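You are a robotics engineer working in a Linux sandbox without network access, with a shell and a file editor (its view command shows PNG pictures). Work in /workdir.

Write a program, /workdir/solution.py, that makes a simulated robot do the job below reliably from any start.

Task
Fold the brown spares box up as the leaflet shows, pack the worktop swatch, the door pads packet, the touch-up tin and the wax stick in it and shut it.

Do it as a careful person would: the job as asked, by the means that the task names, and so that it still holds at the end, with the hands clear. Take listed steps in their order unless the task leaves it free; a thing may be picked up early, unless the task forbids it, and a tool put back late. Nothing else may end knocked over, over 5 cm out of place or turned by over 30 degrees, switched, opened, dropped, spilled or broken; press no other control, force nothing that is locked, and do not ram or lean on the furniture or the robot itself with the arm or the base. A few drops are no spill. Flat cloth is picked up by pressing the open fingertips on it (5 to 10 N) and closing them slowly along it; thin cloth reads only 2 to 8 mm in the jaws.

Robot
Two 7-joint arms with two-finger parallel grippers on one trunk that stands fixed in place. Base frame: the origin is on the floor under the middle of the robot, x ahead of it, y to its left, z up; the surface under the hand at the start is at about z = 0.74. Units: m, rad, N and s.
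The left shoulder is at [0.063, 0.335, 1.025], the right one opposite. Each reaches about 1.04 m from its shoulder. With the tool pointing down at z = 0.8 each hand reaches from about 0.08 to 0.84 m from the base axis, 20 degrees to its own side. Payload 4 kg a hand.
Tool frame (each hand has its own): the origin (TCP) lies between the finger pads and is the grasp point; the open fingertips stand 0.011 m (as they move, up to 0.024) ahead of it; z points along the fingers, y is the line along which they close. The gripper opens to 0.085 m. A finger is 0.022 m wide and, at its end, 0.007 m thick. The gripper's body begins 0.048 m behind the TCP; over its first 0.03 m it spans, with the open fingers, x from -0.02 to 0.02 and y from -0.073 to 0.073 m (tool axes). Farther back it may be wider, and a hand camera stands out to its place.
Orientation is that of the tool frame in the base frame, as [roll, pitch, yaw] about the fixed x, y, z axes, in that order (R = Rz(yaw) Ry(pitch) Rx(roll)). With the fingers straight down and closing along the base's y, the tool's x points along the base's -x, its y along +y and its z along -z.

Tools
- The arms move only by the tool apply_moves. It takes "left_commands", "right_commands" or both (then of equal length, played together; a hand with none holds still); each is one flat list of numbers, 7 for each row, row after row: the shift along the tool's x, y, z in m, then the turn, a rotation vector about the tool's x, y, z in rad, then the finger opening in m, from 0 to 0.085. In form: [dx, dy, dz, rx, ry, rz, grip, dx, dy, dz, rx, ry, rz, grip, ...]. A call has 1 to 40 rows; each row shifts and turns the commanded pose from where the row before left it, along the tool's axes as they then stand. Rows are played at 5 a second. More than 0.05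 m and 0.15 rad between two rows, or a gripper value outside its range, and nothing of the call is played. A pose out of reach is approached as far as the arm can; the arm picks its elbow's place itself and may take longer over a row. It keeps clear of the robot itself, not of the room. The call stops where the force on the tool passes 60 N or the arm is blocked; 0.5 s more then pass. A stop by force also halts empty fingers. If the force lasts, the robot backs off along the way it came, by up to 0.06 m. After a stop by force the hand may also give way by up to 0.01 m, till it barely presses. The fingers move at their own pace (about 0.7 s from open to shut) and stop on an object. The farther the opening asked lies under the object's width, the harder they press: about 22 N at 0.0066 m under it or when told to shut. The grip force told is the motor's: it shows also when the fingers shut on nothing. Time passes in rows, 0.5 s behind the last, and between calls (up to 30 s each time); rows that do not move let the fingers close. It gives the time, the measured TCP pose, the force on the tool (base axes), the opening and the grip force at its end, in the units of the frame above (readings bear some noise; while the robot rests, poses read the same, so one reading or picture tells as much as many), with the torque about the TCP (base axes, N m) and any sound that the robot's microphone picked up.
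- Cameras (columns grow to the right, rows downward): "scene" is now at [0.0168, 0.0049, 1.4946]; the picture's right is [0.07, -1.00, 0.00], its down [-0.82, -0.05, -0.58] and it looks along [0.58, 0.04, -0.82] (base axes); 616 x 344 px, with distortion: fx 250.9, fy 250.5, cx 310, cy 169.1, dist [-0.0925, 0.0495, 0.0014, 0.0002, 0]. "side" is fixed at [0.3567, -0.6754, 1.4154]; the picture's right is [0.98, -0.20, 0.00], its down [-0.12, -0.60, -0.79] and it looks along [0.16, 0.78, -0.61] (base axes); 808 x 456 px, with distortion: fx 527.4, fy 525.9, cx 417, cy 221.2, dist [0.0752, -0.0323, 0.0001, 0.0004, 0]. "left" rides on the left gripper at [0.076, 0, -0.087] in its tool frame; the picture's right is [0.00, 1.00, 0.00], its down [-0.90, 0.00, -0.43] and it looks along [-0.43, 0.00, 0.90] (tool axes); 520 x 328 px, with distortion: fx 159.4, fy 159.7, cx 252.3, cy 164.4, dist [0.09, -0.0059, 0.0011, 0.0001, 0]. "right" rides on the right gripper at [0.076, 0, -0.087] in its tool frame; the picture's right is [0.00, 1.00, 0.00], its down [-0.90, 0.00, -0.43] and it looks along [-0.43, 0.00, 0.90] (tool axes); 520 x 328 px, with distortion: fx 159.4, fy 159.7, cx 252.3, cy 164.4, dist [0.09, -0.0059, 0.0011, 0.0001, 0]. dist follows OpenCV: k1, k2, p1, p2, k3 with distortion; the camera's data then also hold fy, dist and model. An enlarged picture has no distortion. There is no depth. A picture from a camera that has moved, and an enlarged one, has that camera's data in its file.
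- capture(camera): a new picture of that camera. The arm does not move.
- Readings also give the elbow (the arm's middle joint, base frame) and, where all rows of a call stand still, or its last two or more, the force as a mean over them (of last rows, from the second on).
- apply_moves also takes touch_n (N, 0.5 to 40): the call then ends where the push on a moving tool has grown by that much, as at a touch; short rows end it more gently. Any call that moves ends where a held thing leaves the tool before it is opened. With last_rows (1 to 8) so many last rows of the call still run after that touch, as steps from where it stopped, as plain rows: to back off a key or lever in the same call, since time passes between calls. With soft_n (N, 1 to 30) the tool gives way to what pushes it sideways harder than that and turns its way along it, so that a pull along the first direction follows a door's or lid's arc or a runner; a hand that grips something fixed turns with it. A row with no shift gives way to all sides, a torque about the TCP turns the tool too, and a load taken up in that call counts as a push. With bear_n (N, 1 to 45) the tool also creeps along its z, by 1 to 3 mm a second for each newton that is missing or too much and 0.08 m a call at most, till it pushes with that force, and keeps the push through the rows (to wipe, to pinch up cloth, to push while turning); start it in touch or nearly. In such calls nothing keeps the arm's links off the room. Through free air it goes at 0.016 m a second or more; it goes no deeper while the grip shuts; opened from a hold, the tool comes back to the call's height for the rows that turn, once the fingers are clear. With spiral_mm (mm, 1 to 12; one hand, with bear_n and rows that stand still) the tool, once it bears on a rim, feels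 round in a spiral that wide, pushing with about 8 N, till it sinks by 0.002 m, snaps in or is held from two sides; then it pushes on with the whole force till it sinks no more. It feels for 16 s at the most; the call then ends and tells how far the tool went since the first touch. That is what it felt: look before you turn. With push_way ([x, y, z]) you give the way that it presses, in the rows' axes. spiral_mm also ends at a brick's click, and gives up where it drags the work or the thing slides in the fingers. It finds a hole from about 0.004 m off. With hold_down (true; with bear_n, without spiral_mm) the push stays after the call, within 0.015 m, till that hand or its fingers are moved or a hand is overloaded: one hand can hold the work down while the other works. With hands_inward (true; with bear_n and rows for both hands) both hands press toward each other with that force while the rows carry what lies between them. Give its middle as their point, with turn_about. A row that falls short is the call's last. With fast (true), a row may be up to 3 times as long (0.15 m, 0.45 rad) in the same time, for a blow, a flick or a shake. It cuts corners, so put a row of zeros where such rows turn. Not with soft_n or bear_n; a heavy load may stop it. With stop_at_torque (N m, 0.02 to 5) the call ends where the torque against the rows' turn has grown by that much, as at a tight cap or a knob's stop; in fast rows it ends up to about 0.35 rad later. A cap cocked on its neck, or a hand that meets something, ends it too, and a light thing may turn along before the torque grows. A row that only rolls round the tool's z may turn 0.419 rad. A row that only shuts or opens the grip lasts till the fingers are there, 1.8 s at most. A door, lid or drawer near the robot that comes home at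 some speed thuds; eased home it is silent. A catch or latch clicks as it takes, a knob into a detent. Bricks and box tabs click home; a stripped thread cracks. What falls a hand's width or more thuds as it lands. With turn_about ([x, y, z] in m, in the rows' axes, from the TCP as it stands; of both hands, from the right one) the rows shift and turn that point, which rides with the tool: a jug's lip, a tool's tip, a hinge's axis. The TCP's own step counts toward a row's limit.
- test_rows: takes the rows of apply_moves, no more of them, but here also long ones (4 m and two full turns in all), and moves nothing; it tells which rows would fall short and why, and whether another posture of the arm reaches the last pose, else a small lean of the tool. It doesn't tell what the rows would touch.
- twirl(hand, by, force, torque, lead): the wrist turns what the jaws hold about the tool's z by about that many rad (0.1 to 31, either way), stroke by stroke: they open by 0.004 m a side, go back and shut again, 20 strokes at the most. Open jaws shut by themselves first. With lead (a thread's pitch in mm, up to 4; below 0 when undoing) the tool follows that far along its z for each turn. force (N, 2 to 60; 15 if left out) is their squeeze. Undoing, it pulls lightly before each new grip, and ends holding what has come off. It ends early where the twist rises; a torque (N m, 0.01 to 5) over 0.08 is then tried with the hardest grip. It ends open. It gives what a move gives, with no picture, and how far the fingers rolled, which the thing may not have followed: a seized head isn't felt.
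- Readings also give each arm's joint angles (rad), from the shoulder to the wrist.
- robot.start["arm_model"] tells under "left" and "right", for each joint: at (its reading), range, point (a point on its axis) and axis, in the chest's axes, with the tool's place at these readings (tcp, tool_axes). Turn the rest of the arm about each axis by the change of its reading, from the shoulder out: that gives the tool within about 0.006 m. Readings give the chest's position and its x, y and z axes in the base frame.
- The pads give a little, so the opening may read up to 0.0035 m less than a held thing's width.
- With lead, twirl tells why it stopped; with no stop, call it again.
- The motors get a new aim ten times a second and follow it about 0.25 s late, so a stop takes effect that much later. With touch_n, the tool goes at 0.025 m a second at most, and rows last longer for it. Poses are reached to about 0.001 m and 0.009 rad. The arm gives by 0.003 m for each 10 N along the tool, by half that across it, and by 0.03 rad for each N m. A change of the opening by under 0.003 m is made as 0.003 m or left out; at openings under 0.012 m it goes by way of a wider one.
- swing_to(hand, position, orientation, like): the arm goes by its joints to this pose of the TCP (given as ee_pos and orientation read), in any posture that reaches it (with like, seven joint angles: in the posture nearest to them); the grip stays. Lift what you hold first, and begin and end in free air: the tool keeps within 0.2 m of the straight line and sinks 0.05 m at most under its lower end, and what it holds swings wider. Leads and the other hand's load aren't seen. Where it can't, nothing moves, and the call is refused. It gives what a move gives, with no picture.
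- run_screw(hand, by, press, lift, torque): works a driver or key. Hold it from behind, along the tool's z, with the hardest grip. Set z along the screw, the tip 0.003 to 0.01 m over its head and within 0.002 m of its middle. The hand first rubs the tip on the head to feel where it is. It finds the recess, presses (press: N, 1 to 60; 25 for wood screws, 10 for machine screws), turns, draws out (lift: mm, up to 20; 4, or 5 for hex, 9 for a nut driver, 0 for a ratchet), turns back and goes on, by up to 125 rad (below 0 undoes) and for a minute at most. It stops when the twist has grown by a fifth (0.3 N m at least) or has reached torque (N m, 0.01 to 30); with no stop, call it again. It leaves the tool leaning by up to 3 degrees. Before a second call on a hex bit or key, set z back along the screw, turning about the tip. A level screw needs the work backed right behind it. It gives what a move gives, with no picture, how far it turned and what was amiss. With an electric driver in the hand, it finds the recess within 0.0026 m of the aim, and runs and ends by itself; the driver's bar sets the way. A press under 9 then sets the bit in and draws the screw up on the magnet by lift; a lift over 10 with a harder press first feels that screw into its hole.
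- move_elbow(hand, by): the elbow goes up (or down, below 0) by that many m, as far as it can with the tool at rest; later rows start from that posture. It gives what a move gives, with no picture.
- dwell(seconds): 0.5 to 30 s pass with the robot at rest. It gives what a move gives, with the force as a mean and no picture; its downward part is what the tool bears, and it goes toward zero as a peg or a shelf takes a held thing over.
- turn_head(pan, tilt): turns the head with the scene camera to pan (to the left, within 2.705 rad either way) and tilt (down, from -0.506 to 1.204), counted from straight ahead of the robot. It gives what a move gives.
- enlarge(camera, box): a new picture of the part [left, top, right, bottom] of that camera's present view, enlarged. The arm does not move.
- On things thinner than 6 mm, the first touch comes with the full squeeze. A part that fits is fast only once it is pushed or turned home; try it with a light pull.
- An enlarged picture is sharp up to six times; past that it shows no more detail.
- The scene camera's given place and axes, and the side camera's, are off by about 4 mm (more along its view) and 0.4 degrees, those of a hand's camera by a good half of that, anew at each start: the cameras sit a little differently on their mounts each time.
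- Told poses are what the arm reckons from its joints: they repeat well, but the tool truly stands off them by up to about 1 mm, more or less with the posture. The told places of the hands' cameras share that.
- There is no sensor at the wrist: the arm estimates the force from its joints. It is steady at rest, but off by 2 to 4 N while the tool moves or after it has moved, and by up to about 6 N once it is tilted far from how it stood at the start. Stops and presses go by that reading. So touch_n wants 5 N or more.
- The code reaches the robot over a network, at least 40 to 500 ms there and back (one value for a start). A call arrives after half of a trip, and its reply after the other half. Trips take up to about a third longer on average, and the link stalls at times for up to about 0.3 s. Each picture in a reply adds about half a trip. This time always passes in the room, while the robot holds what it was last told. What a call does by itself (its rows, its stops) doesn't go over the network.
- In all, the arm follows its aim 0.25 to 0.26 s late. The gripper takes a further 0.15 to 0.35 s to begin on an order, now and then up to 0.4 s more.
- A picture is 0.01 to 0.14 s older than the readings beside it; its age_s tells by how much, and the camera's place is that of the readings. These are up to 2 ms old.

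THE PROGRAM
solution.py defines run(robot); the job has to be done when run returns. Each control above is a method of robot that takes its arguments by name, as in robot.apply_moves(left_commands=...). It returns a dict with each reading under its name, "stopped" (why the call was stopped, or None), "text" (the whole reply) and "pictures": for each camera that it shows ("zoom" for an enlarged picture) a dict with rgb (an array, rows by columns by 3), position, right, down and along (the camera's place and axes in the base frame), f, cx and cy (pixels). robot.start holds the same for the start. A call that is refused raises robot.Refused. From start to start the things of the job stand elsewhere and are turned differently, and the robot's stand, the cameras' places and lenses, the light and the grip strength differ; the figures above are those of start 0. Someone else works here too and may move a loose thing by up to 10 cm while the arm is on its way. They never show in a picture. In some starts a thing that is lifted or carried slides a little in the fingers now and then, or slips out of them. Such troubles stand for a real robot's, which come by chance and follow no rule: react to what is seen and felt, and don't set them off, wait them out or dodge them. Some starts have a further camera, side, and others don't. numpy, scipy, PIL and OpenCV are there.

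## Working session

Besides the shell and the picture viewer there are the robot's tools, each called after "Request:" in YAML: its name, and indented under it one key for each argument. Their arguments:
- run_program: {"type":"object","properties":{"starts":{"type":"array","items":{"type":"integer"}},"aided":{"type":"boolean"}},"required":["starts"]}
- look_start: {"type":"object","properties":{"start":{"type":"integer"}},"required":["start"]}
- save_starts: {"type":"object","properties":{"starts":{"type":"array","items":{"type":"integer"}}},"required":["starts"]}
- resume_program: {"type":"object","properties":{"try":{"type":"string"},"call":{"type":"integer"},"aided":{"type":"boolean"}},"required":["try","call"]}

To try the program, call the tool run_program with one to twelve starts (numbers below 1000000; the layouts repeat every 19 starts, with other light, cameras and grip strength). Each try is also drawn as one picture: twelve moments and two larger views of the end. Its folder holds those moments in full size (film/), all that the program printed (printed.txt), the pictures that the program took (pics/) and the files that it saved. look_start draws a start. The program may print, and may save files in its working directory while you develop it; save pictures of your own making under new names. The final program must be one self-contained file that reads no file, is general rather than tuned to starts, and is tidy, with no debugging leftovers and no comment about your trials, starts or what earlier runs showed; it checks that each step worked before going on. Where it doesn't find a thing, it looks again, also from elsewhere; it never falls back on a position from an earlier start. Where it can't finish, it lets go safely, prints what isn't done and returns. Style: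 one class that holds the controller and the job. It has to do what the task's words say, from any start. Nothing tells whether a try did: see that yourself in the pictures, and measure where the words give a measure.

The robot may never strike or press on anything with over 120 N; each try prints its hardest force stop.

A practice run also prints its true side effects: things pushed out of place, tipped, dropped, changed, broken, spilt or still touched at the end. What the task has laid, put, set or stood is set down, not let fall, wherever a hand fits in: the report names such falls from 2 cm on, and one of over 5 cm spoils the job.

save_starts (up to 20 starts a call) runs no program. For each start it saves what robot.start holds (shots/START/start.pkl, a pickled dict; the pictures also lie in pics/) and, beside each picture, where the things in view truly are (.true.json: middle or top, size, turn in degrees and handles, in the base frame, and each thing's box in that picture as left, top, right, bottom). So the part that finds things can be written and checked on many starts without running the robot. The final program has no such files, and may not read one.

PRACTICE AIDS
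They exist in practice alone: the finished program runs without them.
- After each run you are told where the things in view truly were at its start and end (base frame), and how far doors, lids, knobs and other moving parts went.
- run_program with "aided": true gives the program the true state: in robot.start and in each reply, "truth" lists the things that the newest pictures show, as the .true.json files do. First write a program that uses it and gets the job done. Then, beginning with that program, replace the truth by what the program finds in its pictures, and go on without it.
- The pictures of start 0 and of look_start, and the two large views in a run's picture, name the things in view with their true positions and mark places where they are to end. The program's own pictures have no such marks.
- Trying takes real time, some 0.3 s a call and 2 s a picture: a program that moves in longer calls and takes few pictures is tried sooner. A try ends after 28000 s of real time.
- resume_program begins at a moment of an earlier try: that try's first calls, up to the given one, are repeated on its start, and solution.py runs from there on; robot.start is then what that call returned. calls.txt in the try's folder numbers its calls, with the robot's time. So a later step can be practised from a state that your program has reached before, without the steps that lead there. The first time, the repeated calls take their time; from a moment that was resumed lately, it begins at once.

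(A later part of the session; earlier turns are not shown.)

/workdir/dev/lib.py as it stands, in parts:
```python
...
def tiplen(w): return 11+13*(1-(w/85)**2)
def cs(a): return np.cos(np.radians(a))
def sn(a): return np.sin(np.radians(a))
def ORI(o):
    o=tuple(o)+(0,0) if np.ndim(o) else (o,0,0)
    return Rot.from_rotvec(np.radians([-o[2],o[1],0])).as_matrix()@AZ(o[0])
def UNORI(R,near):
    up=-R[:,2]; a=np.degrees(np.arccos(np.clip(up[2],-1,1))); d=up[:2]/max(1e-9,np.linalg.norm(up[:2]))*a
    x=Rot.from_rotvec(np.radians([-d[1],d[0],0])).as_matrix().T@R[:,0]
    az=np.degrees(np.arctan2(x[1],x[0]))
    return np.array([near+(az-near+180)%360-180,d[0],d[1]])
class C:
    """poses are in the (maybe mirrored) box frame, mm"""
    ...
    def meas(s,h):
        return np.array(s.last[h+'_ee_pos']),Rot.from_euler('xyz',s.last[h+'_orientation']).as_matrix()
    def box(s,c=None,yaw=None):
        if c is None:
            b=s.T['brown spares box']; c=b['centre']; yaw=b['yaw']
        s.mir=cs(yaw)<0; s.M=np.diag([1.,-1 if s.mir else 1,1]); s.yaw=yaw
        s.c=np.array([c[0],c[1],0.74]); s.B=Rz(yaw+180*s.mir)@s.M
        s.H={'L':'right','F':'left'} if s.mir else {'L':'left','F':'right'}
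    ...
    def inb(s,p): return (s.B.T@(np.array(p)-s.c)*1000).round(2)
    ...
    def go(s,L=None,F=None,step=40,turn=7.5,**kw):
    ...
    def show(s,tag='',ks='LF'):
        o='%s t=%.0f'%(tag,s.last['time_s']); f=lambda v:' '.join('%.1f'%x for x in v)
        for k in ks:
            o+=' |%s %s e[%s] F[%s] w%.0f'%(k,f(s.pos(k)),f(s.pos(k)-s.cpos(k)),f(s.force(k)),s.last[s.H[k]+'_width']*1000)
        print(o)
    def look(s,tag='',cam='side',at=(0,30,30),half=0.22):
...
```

Request:
run_program:
  starts: [14]
  aided: true

```text
start 14: the program ran to its end; ended at 66 s after 38 calls; force stops 0; side effects: none; picture: runs/008_start14/film.png
truly, at the start (base frame, m): brown spares box middle [0.471, 0.035, 0.741], turned -176.0 degrees; worktop swatch middle [0.468, 0.37, 0.75], turned -162.0 degrees; brown spares box inside top [0.471, 0.033, 0.743], turned -176.0 degrees; door pads packet middle [0.54, -0.441, 0.75], turned -119.0 degrees; touch-up tin middle [0.597, 0.271, 0.753], turned -119.0 degrees; wax stick middle [0.755, 0.199, 0.749], turned 65.0 degrees; brown spares box back wall middle [0.478, -0.079, 0.741], turned to -0.0 degrees (shut 90.0, open 0.0); brown spares box right back ear middle [0.359, -0.085, 0.741], turned to 0.0 degrees (shut 90.0, open 0.0); brown spares box lid middle [0.485, -0.188, 0.741], turned to 0.0 degrees (shut 90.0, open 0.0); brown spares box right lid wing middle [0.377, -0.198, 0.741], turned to 0.0 degrees (shut 90.0, open 0.0); brown spares box left back ear middle [0.597, -0.07, 0.741], turned to 0.0 degrees (shut 90.0, open 0.0); brown spares box right side middle [0.352, 0.027, 0.741], turned to -0.0 degrees (shut 90.0, open 0.0); brown spares box left lid wing middle [0.594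, -0.185, 0.741], turned to 0.0 degrees (shut 90.0, open 0.0); brown spares box inner wall middle [0.46, 0.21, 0.741], turned to -0.0 degrees (shut 90.0, open 0.0); brown spares box wall top middle [0.462, 0.18, 0.741], turned to -0.0 degrees (shut 90.0, open 0.0); brown spares box left side middle [0.59, 0.042, 0.741], turned to 0.0 degrees (shut 90.0, open 0.0)
truly, at the end (base frame, m): brown spares box middle [0.518, 0.033, 0.742], turned -179.0 degrees; worktop swatch middle [0.468, 0.37, 0.75], turned -162.0 degrees; brown spares box inside top [0.518, 0.032, 0.743], turned -179.0 degrees; door pads packet middle [0.54, -0.441, 0.75], turned -119.0 degrees; touch-up tin middle [0.597, 0.271, 0.753], turned -119.0 degrees; wax stick middle [0.755, 0.199, 0.749], turned 65.0 degrees; brown spares box left side middle [0.636, 0.036, 0.75], turned to 17.6 degrees (shut 90.0, open 0.0); brown spares box right side middle [0.399, 0.031, 0.746], turned to 9.4 degrees (shut 90.0, open 0.0); brown spares box left front ear middle [0.633, 0.149, 0.75], turned to 0.0 degrees (shut 90.0, open 0.0); brown spares box left back ear middle [0.638, -0.076, 0.75], turned to 0.0 degrees (shut 90.0, open 0.0); brown spares box right back ear middle [0.402, -0.082, 0.746], turned to -0.1 degrees (shut 90.0, open 0.0); brown spares box right front ear middle [0.397, 0.143, 0.746], turned to -0.1 degrees (shut 90.0, open 0.0); brown spares box front wall middle [0.515, 0.148, 0.742], turned to -0.0 degrees (shut 90.0, open 0.0); brown spares box back wall middle [0.521, -0.081, 0.742], turned to 0.0 degrees (shut 90.0, open 0.0); brown spares box wall top middle [0.515, 0.178, 0.741], turned to 0.0 degrees (shut 90.0, open 0.0); brown spares box inner wall middle [0.514, 0.209, 0.742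], turned to 0.0 degrees (shut 90.0, open 0.0)
truly, parts that move: brown spares box back wall turns from 90 (shut) to 0 (open) degrees: -0 at the start, -0.7 to -0 on the way, 0 at the end; brown spares box right back ear turns from 90 (shut) to 0 (open) degrees: 0 at the start, -0.1 to 0 on the way, -0.1 at the end; brown spares box lid turns from 90 (shut) to 0 (open) degrees: 0 at the start, 0 to 0 on the way, 0 at the end; brown spares box right lid wing turns from 90 (shut) to 0 (open) degrees: 0 at the start, 0 to 0 on the way, 0 at the end; brown spares box left back ear turns from 90 (shut) to 0 (open) degrees: 0 at the start, 0 to 0 on the way, 0 at the end; brown spares box right side turns from 90 (shut) to 0 (open) degrees: -0 at the start, -1.9 to 19.4 on the way, 9.4 at the end; brown spares box left lid wing turns from 90 (shut) to 0 (open) degrees: 0 at the start, 0 to 0 on the way, 0 at the end; brown spares box inner wall turns from 90 (shut) to 0 (open) degrees: -0 at the start, -0 to -0 on the way, 0 at the end
 t=14 |L -163.5 -0.2 23.9 e[-0.5 -0.2 -0.4] F[-2.8 0.9 1.6] w0 |F 159.7 0.1 24.1 e[-0.3 0.1 -0.2] F[-0.1 0.3 -0.2] w0
d4 z0 t=15 |L -156.3 -0.2 23.8 e[-2.6 -0.2 -0.5] F[-6.7 0.3 1.3] w0 |F 152.7 -0.3 24.6 e[2.7 -0.3 0.3] F[5.0 -0.1 0.0] w0
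d10 z0 t=16 |L -156.0 -0.3 23.1 e[-8.3 -0.3 -1.2] F[-14.8 0.3 2.0] w0 |F 151.7 -1.1 27.3 e[7.7 -1.1 3.0] F[11.3 0.3 0.7] w0
d10 z5 t=17 |L -155.5 0.3 26.9 e[-7.8 0.3 -2.4] F[-14.0 1.8 0.3] w0 |F 152.1 -1.1 31.5 e[8.1 -1.1 2.2] F[11.7 0.1 0.3] w0
  LOOK  [1.   0.07 6.  ] 0 t1 BACK=-1 far_side=1 nr_side=1
d16 z5 t=19 |L -154.6 -0.2 26.4 e[-12.9 -0.2 -2.9] F[-20.4 1.8 0.9] w0 |F 150.9 -2.0 34.2 e[12.9 -2.0 4.9] F[18.4 0.2 0.7] w0
  LOOK  [ 2.06 -0.86  2.  ] 0 t0 far_side=10 nr_side=2
d16 z12 t=20 |L -153.3 0.2 32.8 e[-11.6 0.2 -3.5] F[-18.4 0.4 0.1] w0 |F 149.4 -2.0 41.4 e[11.4 -2.0 5.1] F[16.8 -0.0 0.7] w0
  LOOK  [2.99 0.21 2.  ] 0 t0 far_side=19 nr_side=9
d22 z20 t=22 |L -148.9 -0.4 42.4 e[-13.2 -0.4 -1.9] F[-21.0 1.0 1.6] w0 |F 145.3 -1.7 52.9 e[13.3 -1.7 8.6] F[18.2 -0.4 6.2] w0
  LOOK  [ 4.06 -0.72  1.  ] 0 t0 far_side=32 nr_side=19
x114 t=23 |L -125.5 -0.1 53.9 e[-0.5 -0.1 -0.1] F[-0.5 -0.1 0.1] w0 |F 124.7 0.9 56.3 e[1.7 0.9 2.3] F[2.2 -1.2 0.7] w0
  LOOK held [46.75  5.27  2.  ] 3 t0 far_side=18 nr_side=9
  LOOK rel [46.75  5.27  2.  ] 3 t0 far_side=18 nr_side=9
x100 t=27 |L -111.5 -0.2 53.8 e[-0.5 -0.2 -0.2] F[-1.0 -0.7 0.4] w0 |F 109.3 0.2 53.1 e[0.3 0.2 -0.9] F[1.4 -0.3 0.2] w0
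  LOOK held [46.75  5.27  2.  ] 3 t0 far_side=18 nr_side=9
  LOOK rel [46.75  5.27  2.  ] 3 t0 far_side=18 nr_side=9
x92 t=32 |L -102.8 -0.2 54.5 e[0.2 -0.2 0.5] F[-1.2 -1.3 2.7] w0 |F 101.8 0.1 54.1 e[0.8 0.1 0.1] F[1.3 0.8 0.3] w0
  LOOK held [46.75  5.27  2.  ] 3 t0 far_side=18 nr_side=9
  LOOK rel [46.75  5.27  2.  ] 3 t0 far_side=18 nr_side=9
  LOOK rel10 [46.75  5.27  2.  ] 3 t0 far_side=18 nr_side=9
x84 t=48 |L -93.8 -0.3 54.9 e[1.2 -0.3 0.9] F[0.0 1.4 -1.1] w0 |F 93.5 0.5 54.9 e[0.5 0.5 0.9] F[0.8 1.4 -1.3] w0
  LOOK held [46.75  5.27  2.  ] 3 t0 far_side=18 nr_side=9
  LOOK rel [46.75  5.27  2.  ] 3 t0 far_side=18 nr_side=9
x76 t=53 |L -86.1 -0.0 54.1 e[0.9 -0.0 0.1] F[-0.5 2.8 0.8] w0 |F 85.1 -0.1 54.1 e[0.1 -0.1 0.1] F[1.5 -0.5 0.1] w0
  LOOK held [46.75  5.27  2.  ] 3 t0 far_side=18 nr_side=9
  LOOK rel [46.75  5.27  2.  ] 3 t0 far_side=18 nr_side=9
  LOOK rel10 [46.75  5.27  2.  ] 3 t0 far_side=18 nr_side=9
```

```bash
cd /workdir
cat > dev/e2.py <<'EOF'
def run(robot):
    s=C(robot); s.box()
    L=-180; F=-90
    s.go(L=(None,-90,0),F=(None,-90,0))
    s.go(L=((-165,0,150),L,0),F=((165,0,150),F,0))
    s.go(L=((-163,0,30),L,0),F=((160,0,30),F,0))
    s.go(L=((-163,0,24.3),L,0),F=((160,0,24.3),F,0),step=3)
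    for d,z in ((4,0),(10,0),(10,5),(16,5),(16,14),(18,18)):
        s.go(L=((-157.7+d,0,24.3+z),L,0),F=((154-d,0,24.3+z-d*0.3),F,0),step=2)
    s.show(); s.look()
    s.go(L=((-163,0,30),L,0),F=((160,0,30),F,0),step=3); s.look('rel')
    s.go(L=((-160,0,25),L,0),F=((157,0,25),F,0),step=3)
    for x,z in ((134,10),(126,18),(118,25)):
        s.go(L=((-x-11,0,24+z),L,0),F=((x+8,0,22+z),F,0),step=3); s.show('x%d'%x)
    s.look('held')
    for x,z in ((114,25),(100,30),(90,30),(80,30),(70,25),(60,22)):
        s.go(L=((-x-11,0,24+z),L,0),F=((x+9,0,24+z),F,0),step=4); s.show('x%d'%x)
        s.look('held')
        s.go(L=((-155,0,24+z-10),L,0),F=((153,0,24+z-10),F,0),step=8)
        s.look('rel')
        if x in (90,60):
            robot.dwell(seconds=20)
            s.look('rel20')
EOF
cat dev/lib.py dev/e2.py > solution.py
```

```text
(no output)
```

Request:
run_program:
  starts: [14]
  aided: true

```text
start 14: the program ran to its end; ended at 106 s after 46 calls; force stops 0; side effects: spares box left side is still touched; picture: runs/009_start14/film.png
truly, at the start (base frame, m): brown spares box middle [0.471, 0.035, 0.741], turned -176.0 degrees; worktop swatch middle [0.468, 0.37, 0.75], turned -162.0 degrees; brown spares box inside top [0.471, 0.033, 0.743], turned -176.0 degrees; door pads packet middle [0.54, -0.441, 0.75], turned -119.0 degrees; touch-up tin middle [0.597, 0.271, 0.753], turned -119.0 degrees; wax stick middle [0.755, 0.199, 0.749], turned 65.0 degrees; brown spares box back wall middle [0.478, -0.079, 0.741], turned to -0.0 degrees (shut 90.0, open 0.0); brown spares box right back ear middle [0.359, -0.085, 0.741], turned to 0.0 degrees (shut 90.0, open 0.0); brown spares box lid middle [0.485, -0.188, 0.741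], turned to 0.0 degrees (shut 90.0, open 0.0); brown spares box right lid wing middle [0.377, -0.198, 0.741], turned to 0.0 degrees (shut 90.0, open 0.0); brown spares box left back ear middle [0.597, -0.07, 0.741], turned to 0.0 degrees (shut 90.0, open 0.0); brown spares box right side middle [0.352, 0.027, 0.741], turned to -0.0 degrees (shut 90.0, open 0.0); brown spares box left lid wing middle [0.594, -0.185, 0.741], turned to 0.0 degrees (shut 90.0, open 0.0); brown spares box inner wall middle [0.46, 0.21, 0.741], turned to -0.0 degrees (shut 90.0, open 0.0); brown spares box wall top middle [0.462, 0.18, 0.741], turned to -0.0 degrees (shut 90.0, open 0.0); brown spares box left side middle [0.59, 0.042, 0.741], turned to 0.0 degrees (shut 90.0, open 0.0)
truly, at the end (base frame, m): brown spares box middle [0.471, 0.036, 0.742], turned -177.0 degrees; worktop swatch middle [0.468, 0.37, 0.75], turned -162.0 degrees; brown spares box inside top [0.471, 0.034, 0.743], turned -177.0 degrees; door pads packet middle [0.54, -0.441, 0.75], turned -119.0 degrees; touch-up tin middle [0.597, 0.271, 0.753], turned -119.0 degrees; wax stick middle [0.755, 0.199, 0.749], turned 65.0 degrees; brown spares box left side middle [0.589, 0.041, 0.749], turned to 15.5 degrees (shut 90.0, open 0.0); brown spares box right side middle [0.352, 0.031, 0.746], turned to 8.3 degrees (shut 90.0, open 0.0); brown spares box right back ear middle [0.357, -0.082, 0.745], turned to -0.0 degrees (shut 90.0, open 0.0); brown spares box left front ear middle [0.583, 0.154, 0.749], turned to 0.1 degrees (shut 90.0, open 0.0); brown spares box left back ear middle [0.594, -0.071, 0.749], turned to -0.0 degrees (shut 90.0, open 0.0); brown spares box right front ear middle [0.347, 0.143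, 0.745], turned to -0.0 degrees (shut 90.0, open 0.0); brown spares box front wall middle [0.465, 0.15, 0.742], turned to 0.0 degrees (shut 90.0, open 0.0); brown spares box back wall middle [0.476, -0.078, 0.741], turned to -0.0 degrees (shut 90.0, open 0.0); brown spares box wall top middle [0.464, 0.181, 0.742], turned to -0.0 degrees (shut 90.0, open 0.0); brown spares box right lid wing middle [0.373, -0.195, 0.742], turned to 0.1 degrees (shut 90.0, open 0.0)
truly, parts that move: brown spares box back wall turns from 90 (shut) to 0 (open) degrees: -0 at the start, -0.6 to 0.4 on the way, -0 at the end; brown spares box right back ear turns from 90 (shut) to 0 (open) degrees: 0 at the start, 0 to 0 on the way, -0 at the end; brown spares box lid turns from 90 (shut) to 0 (open) degrees: 0 at the start, 0 to 0 on the way, 0 at the end; brown spares box right lid wing turns from 90 (shut) to 0 (open) degrees: 0 at the start, 0 to 0.1 on the way, 0.1 at the end; brown spares box left back ear turns from 90 (shut) to 0 (open) degrees: 0 at the start, 0 to 0 on the way, -0 at the end; brown spares box right side turns from 90 (shut) to 0 (open) degrees: -0 at the start, -2.4 to 27.2 on the way, 8.3 at the end; brown spares box left lid wing turns from 90 (shut) to 0 (open) degrees: 0 at the start, 0 to 0 on the way, 0 at the end; brown spares box inner wall turns from 90 (shut) to 0 (open) degrees: -0 at the start, -0 to -0 on the way, 0 at the end
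 t=22 |L -152.4 0.1 39.6 e[-12.7 0.1 -2.7] F[-19.3 1.7 -0.9] w0 |F 148.3 -2.1 41.9 e[12.3 -2.1 5.0] F[19.2 0.1 3.0] w0
  LOOK  [ 2.06 -0.86  1.  ] 0 t0 far_side=20 nr_side=16
  LOOK rel [0. 0. 2.] 1 t0 far_side=6 nr_side=3
x134 t=27 |L -154.0 0.2 31.6 e[-9.0 0.2 -2.4] F[-13.2 -0.6 -0.8] w0 |F 151.3 -1.9 34.9 e[9.3 -1.9 2.9] F[14.4 -0.3 0.4] w0
x126 t=29 |L -150.7 -0.0 39.4 e[-13.7 -0.0 -2.6] F[-20.7 0.8 -1.0] w0 |F 147.0 -2.5 47.2 e[13.0 -2.5 7.2] F[18.0 -1.3 4.0] w0
x118 t=30 |L -145.0 -1.0 48.2 e[-16.0 -1.0 -0.8] F[-25.6 1.6 5.0] w0 |F 140.5 -2.1 59.2 e[14.5 -2.1 12.2] F[19.1 -2.1 10.4] w0
  LOOK held [ 6.06 -0.58  1.  ] 0 t0 far_side=45 nr_side=26
x114 t=31 |L -140.7 -1.4 49.2 e[-15.7 -1.4 0.2] F[-26.1 0.3 6.1] w0 |F 137.7 -1.5 64.5 e[14.7 -1.5 15.5] F[17.7 -2.0 14.6] w0
  LOOK held [10.05 -0.3   1.  ] 1 t0 far_side=53 nr_side=27
  LOOK rel [4.92 1.35 2.  ] 1 t0 far_side=19 nr_side=10
x100 t=36 |L -111.2 0.1 53.0 e[-0.2 0.1 -1.0] F[-0.9 -1.4 1.1] w0 |F 108.6 -0.0 52.9 e[-0.4 -0.0 -1.1] F[1.6 0.3 -0.8] w0
  LOOK held [-37.12   0.41   6.  ] 1 t3 far_side=21 nr_side=10
  LOOK rel [ 5.06 -0.65  2.  ] 1 t0 far_side=22 nr_side=10
x90 t=41 |L -100.5 0.1 52.4 e[0.5 0.1 -1.6] F[-0.8 -0.7 0.2] w0 |F 97.5 0.3 53.1 e[-1.5 0.3 -0.9] F[0.9 -0.0 0.7] w0
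  LOOK held [-48.09  -0.36   6.  ] 1 t3 far_side=22 nr_side=10
  LOOK rel [ 5.06 -0.65  2.  ] 1 t0 far_side=22 nr_side=10
  LOOK rel20 [ 4.06 -0.72  2.  ] 1 t0 far_side=22 nr_side=10
x80 t=68 |L -89.6 0.1 52.9 e[1.4 0.1 -1.1] F[-1.4 0.9 -0.6] w0 |F 87.0 -0.5 52.8 e[-2.0 -0.5 -1.2] F[1.8 -0.7 0.9] w0
  LOOK held [-59.07  -1.12   5.  ] 1 t3 far_side=22 nr_side=10
  LOOK rel [ 4.06 -0.72  2.  ] 1 t0 far_side=22 nr_side=10
x70 t=75 |L -78.7 0.4 48.7 e[2.3 0.4 -0.3] F[0.8 -0.1 1.6] w0 |F 76.5 -0.3 49.3 e[-2.5 -0.3 0.3] F[1.7 -0.7 -0.5] w0
  LOOK held [-70.11  -0.89   4.  ] 1 t2 far_side=22 nr_side=10
  LOOK rel [ 2.06 -0.86  2.  ] 1 t0 far_side=19 nr_side=10
x60 t=82 |L -69.9 -0.5 45.4 e[1.1 -0.5 -0.6] F[-1.7 -1.4 -1.4] w0 |F 67.2 0.2 46.1 e[-1.8 0.2 0.1] F[0.4 -0.6 0.4] w0
  LOOK held [-81.29   1.33   3.  ] 1 t2 far_side=20 nr_side=10
  LOOK rel [ 0.07 -1.    2.  ] 1 t0 far_side=15 nr_side=8
  LOOK rel20 [ 0.07 -1.    2.  ] 1 t0 far_side=16 nr_side=8
```

```bash
cd /workdir
cat > dev/e3.py <<'EOF'
def tip(p,o,w=0,dx=0,dy=0):
    """TCP position for a tip point (tool offsets dx,dy) at p"""
    R=ORI(o); return np.array(p,float)-R@np.array([dx,dy,tiplen(w)])
def run(robot):
    s=C(robot); s.box()
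    L=-90; F=-90
    s.go(L=(None,-90,0),F=(None,-90,0))
    s.go(L=((-165,0,150),-180,0),F=((165,0,150),F,0)); L=-180
    s.go(L=((-163,0,30),L,0),F=((160,0,30),F,0))
    s.go(L=((-163,0,24.3),L,0),F=((160,0,24.3),F,0),step=3)
    for d,z in ((4,0),(10,0),(10,5),(16,5),(16,14),(18,20),(20,26)):
        s.go(L=((-157.7+d,0,25.3+z if z else 24.3),L,0),F=((154-d,0,24.3+z-d*0.4),F,0),step=2)
    s.show(); s.look()
    s.go(L=((-163,0,33),L,0),F=((160,0,33),F,0),step=3); s.look('rel')
    s.go(L=((-163,0,100),L,0),F=((160,0,100),F,0))
    o=(90,-35,0)
    s.go(L=(tip((-160,0,30),o),o,0),F=((60,0,40),F,0))
    s.go(F=((60,0,28),F,0))
    s.go(F=[(None,None,0)]*5,bear_n=25,hold_down=True); s.show('hold')
    s.go(L=(tip((-152,0,4.5),o),o,0)); s.show()
    def arc(a,r=46,off=8):
        return (-91.6-r*cs(a)-off*sn(a),0,1.5+r*sn(a)-off*cs(a))
    def wp(a):
        oo=(90,-35,0)
        # edge rides 6 mm up the finger until the tip takes over
        R=ORI(oo); e=np.array([-91.6-55*cs(a)-1.5*sn(a),0,1.5+55*sn(a)-1.5*cs(a)])
        if a<55: p=e+R@np.array([0,7,6])*1.0*np.array([1,1,1]) if (R[:,1]@np.array([1,0,1]))<0 else e+R@np.array([0,-7,6])
        else: p=np.array(arc(a,48,8))
        return (tip(p,oo),oo,0)
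    prev=10
    for a,hold in ((60,0),(90,0),(90,20),(90,0),(110,0),(130,0)):
        s.go(L=[wp(b) for b in np.arange(prev,a+1,5)],step=6); s.show('a%d'%a)
        if hold: robot.dwell(seconds=hold)
        s.look('held')
        s.go(L=[wp(b) for b in np.arange(a,14,-5)],step=6)
        s.look('rel'); prev=15
EOF
cat dev/lib.py dev/e3.py > solution.py
```

```text
(no output)
```

Request:
run_program:
  starts: [14]
  aided: true

```text
start 14: the program crashed; ended at 37 s after 16 calls; force stops 0; side effects: none; picture: runs/010_start14/film.png
truly, at the start (base frame, m): brown spares box middle [0.471, 0.035, 0.741], turned -176.0 degrees; worktop swatch middle [0.468, 0.37, 0.75], turned -162.0 degrees; brown spares box inside top [0.471, 0.033, 0.743], turned -176.0 degrees; door pads packet middle [0.54, -0.441, 0.75], turned -119.0 degrees; touch-up tin middle [0.597, 0.271, 0.753], turned -119.0 degrees; wax stick middle [0.755, 0.199, 0.749], turned 65.0 degrees; brown spares box back wall middle [0.478, -0.079, 0.741], turned to -0.0 degrees (shut 90.0, open 0.0); brown spares box right back ear middle [0.359, -0.085, 0.741], turned to 0.0 degrees (shut 90.0, open 0.0); brown spares box lid middle [0.485, -0.188, 0.741], turned to 0.0 degrees (shut 90.0, open 0.0); brown spares box right lid wing middle [0.377, -0.198, 0.741], turned to 0.0 degrees (shut 90.0, open 0.0); brown spares box left back ear middle [0.597, -0.07, 0.741], turned to 0.0 degrees (shut 90.0, open 0.0); brown spares box right side middle [0.352, 0.027, 0.741], turned to -0.0 degrees (shut 90.0, open 0.0); brown spares box left lid wing middle [0.594, -0.185, 0.741], turned to 0.0 degrees (shut 90.0, open 0.0); brown spares box inner wall middle [0.46, 0.21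, 0.741], turned to -0.0 degrees (shut 90.0, open 0.0); brown spares box wall top middle [0.462, 0.18, 0.741], turned to -0.0 degrees (shut 90.0, open 0.0); brown spares box left side middle [0.59, 0.042, 0.741], turned to 0.0 degrees (shut 90.0, open 0.0)
truly, at the end (base frame, m): brown spares box middle [0.472, 0.035, 0.742], turned -177.0 degrees; worktop swatch middle [0.468, 0.37, 0.75], turned -162.0 degrees; brown spares box inside top [0.472, 0.033, 0.743], turned -177.0 degrees; door pads packet middle [0.54, -0.441, 0.75], turned -119.0 degrees; touch-up tin middle [0.597, 0.271, 0.753], turned -119.0 degrees; wax stick middle [0.755, 0.199, 0.749], turned 65.0 degrees; brown spares box left side middle [0.59, 0.042, 0.746], turned to 9.3 degrees (shut 90.0, open 0.0); brown spares box right side middle [0.353, 0.028, 0.747], turned to 10.6 degrees (shut 90.0, open 0.0); brown spares box left front ear middle [0.584, 0.154, 0.746], turned to 0.1 degrees (shut 90.0, open 0.0); brown spares box left back ear middle [0.597, -0.071, 0.746], turned to -0.0 degrees (shut 90.0, open 0.0); brown spares box right back ear middle [0.36, -0.085, 0.747], turned to 0.0 degrees (shut 90.0, open 0.0); brown spares box right front ear middle [0.347, 0.14, 0.747], turned to -0.0 degrees (shut 90.0, open 0.0); brown spares box front wall middle [0.465, 0.149, 0.742], turned to -0.0 degrees (shut 90.0, open 0.0); brown spares box back wall middle [0.479, -0.079, 0.742], turned to -0.0 degrees (shut 90.0, open 0.0); brown spares box wall top middle [0.463, 0.18, 0.742], turned to -0.0 degrees (shut 90.0, open 0.0); brown spares box inner wall middle [0.462, 0.21, 0.742], turned to -0.0 degrees (shut 90.0, open 0.0)
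truly, parts that move: brown spares box back wall turns from 90 (shut) to 0 (open) degrees: -0 at the start, -0.4 to -0 on the way, -0 at the end; brown spares box right back ear turns from 90 (shut) to 0 (open) degrees: 0 at the start, 0 to 0 on the way, 0 at the end; brown spares box lid turns from 90 (shut) to 0 (open) degrees: 0 at the start, 0 to 0 on the way, 0 at the end; brown spares box right lid wing turns from 90 (shut) to 0 (open) degrees: 0 at the start, 0 to 0 on the way, 0 at the end; brown spares box left back ear turns from 90 (shut) to 0 (open) degrees: 0 at the start, 0 to 0 on the way, -0 at the end; brown spares box right side turns from 90 (shut) to 0 (open) degrees: -0 at the start, -1.8 to 28.4 on the way, 10.6 at the end; brown spares box left lid wing turns from 90 (shut) to 0 (open) degrees: 0 at the start, 0 to 0 on the way, 0 at the end; brown spares box inner wall turns from 90 (shut) to 0 (open) degrees: -0 at the start, -0 to -0 on the way, -0 at the end
 t=24 |L -148.9 0.1 50.2 e[-11.2 0.1 -1.1] F[-17.9 2.4 2.3] w0 |F 146.0 -2.4 47.4 e[12.0 -2.4 5.1] F[18.0 -0.6 2.7] w0
  LOOK  [ 1.07 -0.93  1.  ] 0 t0 far_side=26 nr_side=28
  LOOK rel [1.   0.07 2.  ] 1 t0 far_side=9 nr_side=11
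   ! right hand out of reach, approached as far as the arm can: row 36 (row 36: the arm would meet the robot's body; short by 0.001 m and 0.052 rad)
Traceback (most recent call last):
  File "solution.py", line 118, in run
    s.go(L=(tip((-160,0,30),o),o,0),F=((60,0,40),F,0))
    ~~~~^^^^^^^^^^^^^^^^^^^^^^^^^^^^^^^^^^^^^^^^^^^^^^
  File "solution.py", line 75, in go
    if 'out of reach' in r['text']: raise RuntimeError('reach')
                                    ^^^^^^^^^^^^^^^^^^^^^^^^^^^
RuntimeError: reach
```

```bash
cd /workdir; cat > dev/e3.py <<'EOF'
def run(robot):
    s=C(robot); s.box()
    L=-90; F=-90
    s.go(L=(None,-90,0),F=(None,-90,0))
    s.go(L=((-165,0,150),-180,0),F=((165,0,150),F,0)); L=-180
    s.go(L=((-163,0,30),L,0),F=((160,0,30),F,0))
    s.go(L=((-163,0,24.3),L,0),F=((160,0,24.3),F,0),step=3)
    for d,z in ((4,0),(10,0),(10,5),(16,5),(16,14),(18,20),(20,26)):
        s.go(L=((-157.7+d,0,25.3+z if z else 24.3),L,0),F=((154-d,0,24.3+z-d*0.4),F,0),step=2)
    s.go(L=((-163,0,33),L,0),F=((160,0,33),F,0),step=3); s.look('rel')
    def wp(a,k,load=1):
        f=load*min(14,300/(55*max(sn(a),0.1)))
        if a<=90: x=91.6+55*cs(a)+1.5*sn(a); z=55*sn(a)-8
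        else: x=91.6+47*cs(a)+1.5*sn(a); z=47*sn(a)
        z=max(z,1)
        if k=='L': return ((-(x+11-0.8*f),0,24+z+0.1*f),L,0)
        return ((x+7-0.8*f,0,24+z-0.28*f),F,0)
    prev=10
    s.go(L=wp(prev,'L',0),F=wp(prev,'F',0),step=3)
    for a,hold in ((60,0),(90,0),(90,20),(110,0),(130,0)):
        A=np.arange(prev+5,a+1,5)
        s.go(L=[wp(b,'L') for b in A],F=[wp(b,'F') for b in A],step=4); s.show('a%d'%a)
        if hold: robot.dwell(seconds=hold)
        s.look('held')
        A=np.arange(a,14,-5)
        s.go(L=[wp(b,'L',0) for b in A],F=[wp(b,'F',0) for b in A],step=6)
        s.look('rel'); prev=15
EOF
cat dev/lib.py dev/e3.py > solution.py
```

```text
(no output)
```

Request:
run_program:
  starts: [14]
  aided: true

```text
start 14: the program ran to its end; ended at 108 s after 36 calls; force stops 0; side effects: none; picture: runs/011_start14/film.png
truly, at the start (base frame, m): brown spares box middle [0.471, 0.035, 0.741], turned -176.0 degrees; worktop swatch middle [0.468, 0.37, 0.75], turned -162.0 degrees; brown spares box inside top [0.471, 0.033, 0.743], turned -176.0 degrees; door pads packet middle [0.54, -0.441, 0.75], turned -119.0 degrees; touch-up tin middle [0.597, 0.271, 0.753], turned -119.0 degrees; wax stick middle [0.755, 0.199, 0.749], turned 65.0 degrees; brown spares box back wall middle [0.478, -0.079, 0.741], turned to -0.0 degrees (shut 90.0, open 0.0); brown spares box right back ear middle [0.359, -0.085, 0.741], turned to 0.0 degrees (shut 90.0, open 0.0); brown spares box lid middle [0.485, -0.188, 0.741], turned to 0.0 degrees (shut 90.0, open 0.0); brown spares box right lid wing middle [0.377, -0.198, 0.741], turned to 0.0 degrees (shut 90.0, open 0.0); brown spares box left back ear middle [0.597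, -0.07, 0.741], turned to 0.0 degrees (shut 90.0, open 0.0); brown spares box right side middle [0.352, 0.027, 0.741], turned to -0.0 degrees (shut 90.0, open 0.0); brown spares box left lid wing middle [0.594, -0.185, 0.741], turned to 0.0 degrees (shut 90.0, open 0.0); brown spares box inner wall middle [0.46, 0.21, 0.741], turned to -0.0 degrees (shut 90.0, open 0.0); brown spares box wall top middle [0.462, 0.18, 0.741], turned to -0.0 degrees (shut 90.0, open 0.0); brown spares box left side middle [0.59, 0.042, 0.741], turned to 0.0 degrees (shut 90.0, open 0.0)
truly, at the end (base frame, m): brown spares box middle [0.462, 0.031, 0.742], turned -175.0 degrees; worktop swatch middle [0.468, 0.37, 0.75], turned -162.0 degrees; brown spares box inside top [0.462, 0.029, 0.743], turned -175.0 degrees; door pads packet middle [0.54, -0.441, 0.75], turned -119.0 degrees; touch-up tin middle [0.597, 0.271, 0.753], turned -119.0 degrees; wax stick middle [0.755, 0.199, 0.749], turned 65.0 degrees; brown spares box right side middle [0.361, 0.022, 0.767], turned to 69.4 degrees (shut 90.0, open 0.0); brown spares box left side middle [0.567, 0.041, 0.765], turned to 58.9 degrees (shut 90.0, open 0.0); brown spares box right front ear middle [0.351, 0.134, 0.767], turned to -0.0 degrees (shut 90.0, open 0.0); brown spares box left back ear middle [0.578, -0.071, 0.765], turned to -1.2 degrees (shut 90.0, open 0.0); brown spares box left front ear middle [0.558, 0.153, 0.765], turned to -1.3 degrees (shut 90.0, open 0.0); brown spares box right back ear middle [0.371, -0.09, 0.767], turned to -0.5 degrees (shut 90.0, open 0.0); brown spares box front wall middle [0.452, 0.145, 0.742], turned to 0.0 degrees (shut 90.0, open 0.0); brown spares box back wall middle [0.472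, -0.083, 0.741], turned to -0.0 degrees (shut 90.0, open 0.0); brown spares box wall top middle [0.449, 0.176, 0.742], turned to 0.0 degrees (shut 90.0, open 0.0); brown spares box inner wall middle [0.446, 0.206, 0.742], turned to 0.0 degrees (shut 90.0, open 0.0)
truly, parts that move: brown spares box back wall turns from 90 (shut) to 0 (open) degrees: -0 at the start, -0.7 to 1.5 on the way, -0 at the end; brown spares box right back ear turns from 90 (shut) to 0 (open) degrees: 0 at the start, -0.5 to 0 on the way, -0.5 at the end; brown spares box lid turns from 90 (shut) to 0 (open) degrees: 0 at the start, 0 to 0 on the way, 0 at the end; brown spares box right lid wing turns from 90 (shut) to 0 (open) degrees: 0 at the start, 0 to 0 on the way, 0 at the end; brown spares box left back ear turns from 90 (shut) to 0 (open) degrees: 0 at the start, -2.1 to 0 on the way, -1.2 at the end; brown spares box right side turns from 90 (shut) to 0 (open) degrees: -0 at the start, -1.8 to 131.4 on the way, 69.4 at the end; brown spares box left lid wing turns from 90 (shut) to 0 (open) degrees: 0 at the start, 0 to 0 on the way, 0 at the end; brown spares box inner wall turns from 90 (shut) to 0 (open) degrees: -0 at the start, -0 to -0 on the way, 0 at the end
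  LOOK rel [1.   0.07 2.  ] 1 t0 far_side=9 nr_side=10
a60 t=33 |L -129.4 -0.2 64.0 e[-3.0 -0.2 -0.3] F[-7.5 -0.4 3.1] w0 |F 127.6 -1.4 65.5 e[5.2 -1.4 3.6] F[8.2 -0.4 4.1] w0
  LOOK held [-1.   -0.07  1.  ] 0 t0 far_side=55 nr_side=63
  LOOK rel [-1.07  0.93  2.  ] 1 t0 far_side=10 nr_side=29
a90 t=42 |L -103.5 -0.1 70.1 e[-3.8 -0.1 -1.5] F[-6.9 -0.7 1.1] w0 |F 99.7 -0.3 73.3 e[3.9 -0.3 3.8] F[6.5 0.2 4.7] w0
  LOOK held [-13.18   2.09  11.  ] 0 t6 BACK=2 far_side=79 nr_side=111
  LOOK rel [-6.12  1.58  2.  ] 0 t0 far_side=37 nr_side=55
a90 t=54 |L -101.0 -0.3 70.9 e[-1.3 -0.3 -0.6] F[-3.9 2.3 0.1] w0 |F 97.1 0.2 69.3 e[1.4 0.2 -0.2] F[4.4 -0.6 0.1] w0
  LOOK held [ 2.    0.14 12.  ] 0 t3 BACK=-1 far_side=105 nr_side=90
  LOOK rel [-0.07  1.    2.  ] 1 t0 far_side=61 nr_side=55
a110 t=87 |L -83.4 0.6 68.5 e[-0.1 0.6 -0.2] F[-5.9 0.5 1.2] w0 |F 80.2 0.2 65.9 e[0.9 0.2 -0.6] F[3.5 0.2 0.3] w0
  LOOK held [3.99 0.28 2.  ] 1 t0 far_side=120 nr_side=111
  LOOK rel [1.93 1.14 2.  ] 0 t0 far_side=66 nr_side=59
a130 t=102 |L -67.9 -0.4 61.6 e[-0.1 -0.4 0.9] F[-3.2 -1.2 2.2] w0 |F 65.8 0.1 59.4 e[2.0 0.1 1.4] F[5.2 -1.4 3.3] w0
  LOOK held [4.92 1.35 1.  ] 0 t0 far_be=-2 far_fe=-2 far_side=137 nr_side=131
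  LOOK rel [-9.26  3.36  2.  ] -1 t0 far_be=-1 far_fe=-1 far_side=59 nr_side=69
```

```bash
cd /workdir
cat > dev/e4.py <<'EOF'
def tip(p,o,w=0,dx=0,dy=0):
    R=ORI(o); return np.array(p,float)-R@np.array([dx,dy,tiplen(w)])
def run(robot):
    s=C(robot); s.box((0.462,0.031),-175)
    def wp(a,k):
        sg=-1 if k=='L' else 1; hw=11 if k=='L' else 7
        o=(-180 if k=='L' else -90,sg*min(12,max(0,a-110)*0.4),0)
        if a<=90: x=91.6+55*cs(a)+1.5*sn(a); z=55*sn(a)-8
        else: x=91.6+45*cs(a)+1.5*sn(a); z=1.5+45*sn(a)-1.5*cs(a)
        return (tip((sg*(x+hw-3),0,z-1),o),o,0)
    s.go(L=wp(45,'L'),F=wp(45,'F'),step=6)
    for a,hold in ((150,0),(170,0),(170,30),(178,0),(178,60)):
        A=np.arange(60,a+1,5).tolist()+[a]
        s.go(L=[wp(b,'L') for b in A],F=[wp(b,'F') for b in A],step=6); s.show('a%d'%a)
        for i in range(hold//30): robot.dwell(seconds=30)
        s.look('held')
        A=np.arange(a,54,-8)
        s.go(L=[wp(b,'L') for b in A],F=[wp(b,'F') for b in A],step=9)
        s.look('rel')
    for i in range(4):
        robot.dwell(seconds=30); s.look('later')
EOF
cat dev/lib.py dev/e4.py > solution.py
```

```text
(no output)
```

Request:
resume_program:
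  try: "runs/011_start14"
  call: 36
  aided: true

```text
start 14: the program ran to its end; ended at 370 s after 33 calls; force stops 0; side effects: spares box left side is still touched; picture: runs/012_start14/film.png
truly, at the start (base frame, m): brown spares box middle [0.471, 0.035, 0.741], turned -176.0 degrees; worktop swatch middle [0.468, 0.37, 0.75], turned -162.0 degrees; brown spares box inside top [0.471, 0.033, 0.743], turned -176.0 degrees; door pads packet middle [0.54, -0.441, 0.75], turned -119.0 degrees; touch-up tin middle [0.597, 0.271, 0.753], turned -119.0 degrees; wax stick middle [0.755, 0.199, 0.749], turned 65.0 degrees; brown spares box back wall middle [0.478, -0.079, 0.741], turned to -0.0 degrees (shut 90.0, open 0.0); brown spares box right back ear middle [0.359, -0.085, 0.741], turned to 0.0 degrees (shut 90.0, open 0.0); brown spares box lid middle [0.485, -0.188, 0.741], turned to 0.0 degrees (shut 90.0, open 0.0); brown spares box right lid wing middle [0.377, -0.198, 0.741], turned to 0.0 degrees (shut 90.0, open 0.0); brown spares box left back ear middle [0.597, -0.07, 0.741], turned to 0.0 degrees (shut 90.0, open 0.0); brown spares box right side middle [0.352, 0.027, 0.741], turned to -0.0 degrees (shut 90.0, open 0.0); brown spares box left lid wing middle [0.594, -0.185, 0.741], turned to 0.0 degrees (shut 90.0, open 0.0); brown spares box inner wall middle [0.46, 0.21, 0.741], turned to -0.0 degrees (shut 90.0, open 0.0); brown spares box wall top middle [0.462, 0.18, 0.741], turned to -0.0 degrees (shut 90.0, open 0.0); brown spares box left side middle [0.59, 0.042, 0.741], turned to 0.0 degrees (shut 90.0, open 0.0)
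truly, at the end (base frame, m): brown spares box middle [0.48, 0.026, 0.741], turned -174.0 degrees; worktop swatch middle [0.468, 0.37, 0.75], turned -162.0 degrees; brown spares box inside top [0.481, 0.024, 0.743], turned -174.0 degrees; door pads packet middle [0.54, -0.441, 0.75], turned -119.0 degrees; touch-up tin middle [0.597, 0.271, 0.753], turned -119.0 degrees; wax stick middle [0.755, 0.199, 0.749], turned 65.0 degrees; brown spares box left side middle [0.575, 0.035, 0.769], turned to 82.2 degrees (shut 90.0, open 0.0); brown spares box right side middle [0.393, 0.017, 0.769], turned to 97.1 degrees (shut 90.0, open 0.0); brown spares box right front ear middle [0.362, 0.119, 0.771], turned to -44.4 degrees (shut 90.0, open 0.0); brown spares box left front ear middle [0.582, 0.143, 0.766], turned to -36.7 degrees (shut 90.0, open 0.0); brown spares box left back ear middle [0.603, -0.069, 0.766], turned to -36.6 degrees (shut 90.0, open 0.0); brown spares box right back ear middle [0.383, -0.089, 0.771], turned to -44.6 degrees (shut 90.0, open 0.0); brown spares box front wall middle [0.469, 0.14, 0.742], turned to 0.0 degrees (shut 90.0, open 0.0); brown spares box back wall middle [0.492, -0.088, 0.742], turned to 0.0 degrees (shut 90.0, open 0.0); brown spares box wall top middle [0.466, 0.17, 0.742], turned to 0.0 degrees (shut 90.0, open 0.0); brown spares box inner wall middle [0.463, 0.201, 0.742], turned to 0.0 degrees (shut 90.0, open 0.0)
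truly, parts that move: brown spares box back wall turns from 90 (shut) to 0 (open) degrees: -0 at the start, -0.7 to 1.5 on the way, 0 at the end; brown spares box right back ear turns from 90 (shut) to 0 (open) degrees: 0 at the start, -78 to 0 on the way, -44.6 at the end; brown spares box lid turns from 90 (shut) to 0 (open) degrees: 0 at the start, 0 to 0 on the way, 0 at the end; brown spares box right lid wing turns from 90 (shut) to 0 (open) degrees: 0 at the start, 0 to 0 on the way, 0 at the end; brown spares box left back ear turns from 90 (shut) to 0 (open) degrees: 0 at the start, -78.8 to 0 on the way, -36.6 at the end; brown spares box right side turns from 90 (shut) to 0 (open) degrees: -0 at the start, -1.8 to 162.2 on the way, 97.1 at the end; brown spares box left lid wing turns from 90 (shut) to 0 (open) degrees: 0 at the start, 0 to 0 on the way, 0 at the end; brown spares box inner wall turns from 90 (shut) to 0 (open) degrees: -0 at the start, -0 to -0 on the way, 0 at the end
a150 t=115 |L -69.1 -0.0 52.2 e[-2.7 -0.0 4.4] F[-7.4 1.6 11.4] w0 |F 67.8 -0.2 55.3 e[5.4 -0.2 7.5] F[7.1 -1.4 11.6] w0
  LOOK held [5.98 0.52 1.  ] -1 t0 far_be=-9 far_fe=-9 far_side=142 nr_be=-6 nr_fe=-6 nr_side=140
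  LOOK rel [8.97 0.78 1.  ] 0 t0 far_be=-1 far_fe=-1 far_side=71 nr_be=-1 nr_fe=-1 nr_side=76
a170 t=123 |L -65.5 -0.1 47.7 e[-5.0 -0.1 14.4] F[-17.4 8.4 32.9] w0 |F 65.4 -0.3 52.1 e[8.8 -0.3 18.8] F[7.4 -4.3 28.0] w0
  LOOK held [6.97 0.61 1.  ] 0 t0 far_be=-18 far_fe=-18 far_side=146 nr_be=-16 nr_fe=-16 nr_side=146
  LOOK rel [8.97 0.78 2.  ] 0 t0 far_be=-9 far_fe=-9 far_side=68 nr_be=-7 nr_fe=-7 nr_side=82
a170 t=133 |L -64.8 -0.5 46.5 e[-4.3 -0.5 13.2] F[-16.0 6.8 28.2] w0 |F 64.4 -0.2 50.8 e[7.8 -0.2 17.5] F[6.8 -3.5 26.5] w0
  LOOK held [7.97 0.7  1.  ] 0 t0 far_be=-77 far_fe=-76 far_side=162 nr_be=-71 nr_fe=-71 nr_side=160
  LOOK rel [16.76  3.47  2.  ] 0 t0 far_be=-37 far_fe=-37 far_side=82 nr_be=-41 nr_fe=-40 nr_side=96
a178 t=172 |L -61.6 -0.6 39.3 e[-1.9 -0.6 12.2] F[-7.7 5.2 26.9] w0 |F 60.6 -0.3 42.3 e[4.9 -0.3 15.2] F[2.9 -3.3 24.1] w0
  LOOK held [7.88 1.69 1.  ] -1 t0 far_be=-65 far_fe=-65 far_side=160 nr_be=-60 nr_fe=-60 nr_side=158
  LOOK rel [16.67  4.47  1.  ] -1 t0 far_be=-36 far_fe=-36 far_side=82 nr_be=-41 nr_fe=-40 nr_side=96
a178 t=182 |L -61.5 -0.1 39.3 e[-1.9 -0.1 12.2] F[-9.1 3.5 24.7] w0 |F 60.8 -0.2 42.3 e[5.1 -0.2 15.2] F[2.5 -3.0 25.2] w0
  LOOK held [7.8  2.69 1.  ] -1 t0 far_be=-79 far_fe=-79 far_side=163 nr_be=-78 nr_fe=-78 nr_side=162
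  LOOK rel [16.5   6.46  2.  ] -1 t0 far_be=-38 far_fe=-38 far_side=82 nr_be=-45 nr_fe=-44 nr_side=97
  LOOK later [17.5   6.55  1.  ] -1 t0 far_be=-37 far_fe=-38 far_side=82 nr_be=-45 nr_fe=-44 nr_side=97
  LOOK later [17.5   6.55  1.  ] -1 t0 far_be=-37 far_fe=-37 far_side=82 nr_be=-45 nr_fe=-44 nr_side=97
  LOOK later [17.5   6.55  1.  ] -1 t0 far_be=-37 far_fe=-37 far_side=82 nr_be=-45 nr_fe=-44 nr_side=97
  LOOK later [17.5   6.55  1.  ] -1 t0 far_be=-37 far_fe=-37 far_side=82 nr_be=-45 nr_fe=-44 nr_side=97
```

```bash
cd /workdir
cat > dev/e5.py <<'EOF'
def run(robot):
    s=C(robot); s.box((0,0),0)
    p=robot.start['pictures']['side']
    c=p['position']+0.62*p['along']
    for name,R,ws in (('front',np.stack([p['along'],np.cross(p['down'],p['along']),p['down']],1),(85,40,0)),('side',np.stack([-p['right'],np.cross(p['down'],-p['right']),p['down']],1),(0,))):
        for w in ws:
            s.go(F=(s.inb(c+0.06*p['down']),UNORI(R,130),w))
            s.go(F=[(None,None,w)]*4)
            r=robot.enlarge(camera='side',box=[417-200,221-125,417+200,221+100]); z=r['pictures']['zoom']
            t,Q=s.meas('right'); ax=1 if name=='front' else 0
            u=np.arange(-110,110,0.4)/1000; v=np.arange(-190,35,0.4)/1000
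            P=t+u[None,:,None]*Q[:,ax]+v[:,None,None]*Q[:,2]-z['position']
            d=P@z['along']
            im=cv2.remap(z['rgb'],(z['cx']+z['f']*(P@z['right'])/d).astype('f'),(z['cy']+z['f']*(P@z['down'])/d).astype('f'),cv2.INTER_CUBIC)
            im=(255*(im/255.)**0.55).astype('uint8')
            for a in range(-100,101,20):
                x=int((a+110)/0.4); cv2.line(im,(x,0),(x,600),(255,255,0) if a else (255,0,0)); cv2.putText(im,str(a),(x-12,12),0,0.4,(255,0,0))
            for a in range(-180,30,20):
                y=int((a+190)/0.4); cv2.line(im,(0,y),(600,y),(255,255,0) if a else (255,0,0)); cv2.putText(im,str(a),(0,y-2),0,0.4,(255,0,0))
            cv2.imwrite('g_%s%d.png'%(name,w),im[...,::-1])
EOF
cat dev/lib.py dev/e5.py > solution.py
```

```text
(no output)
```

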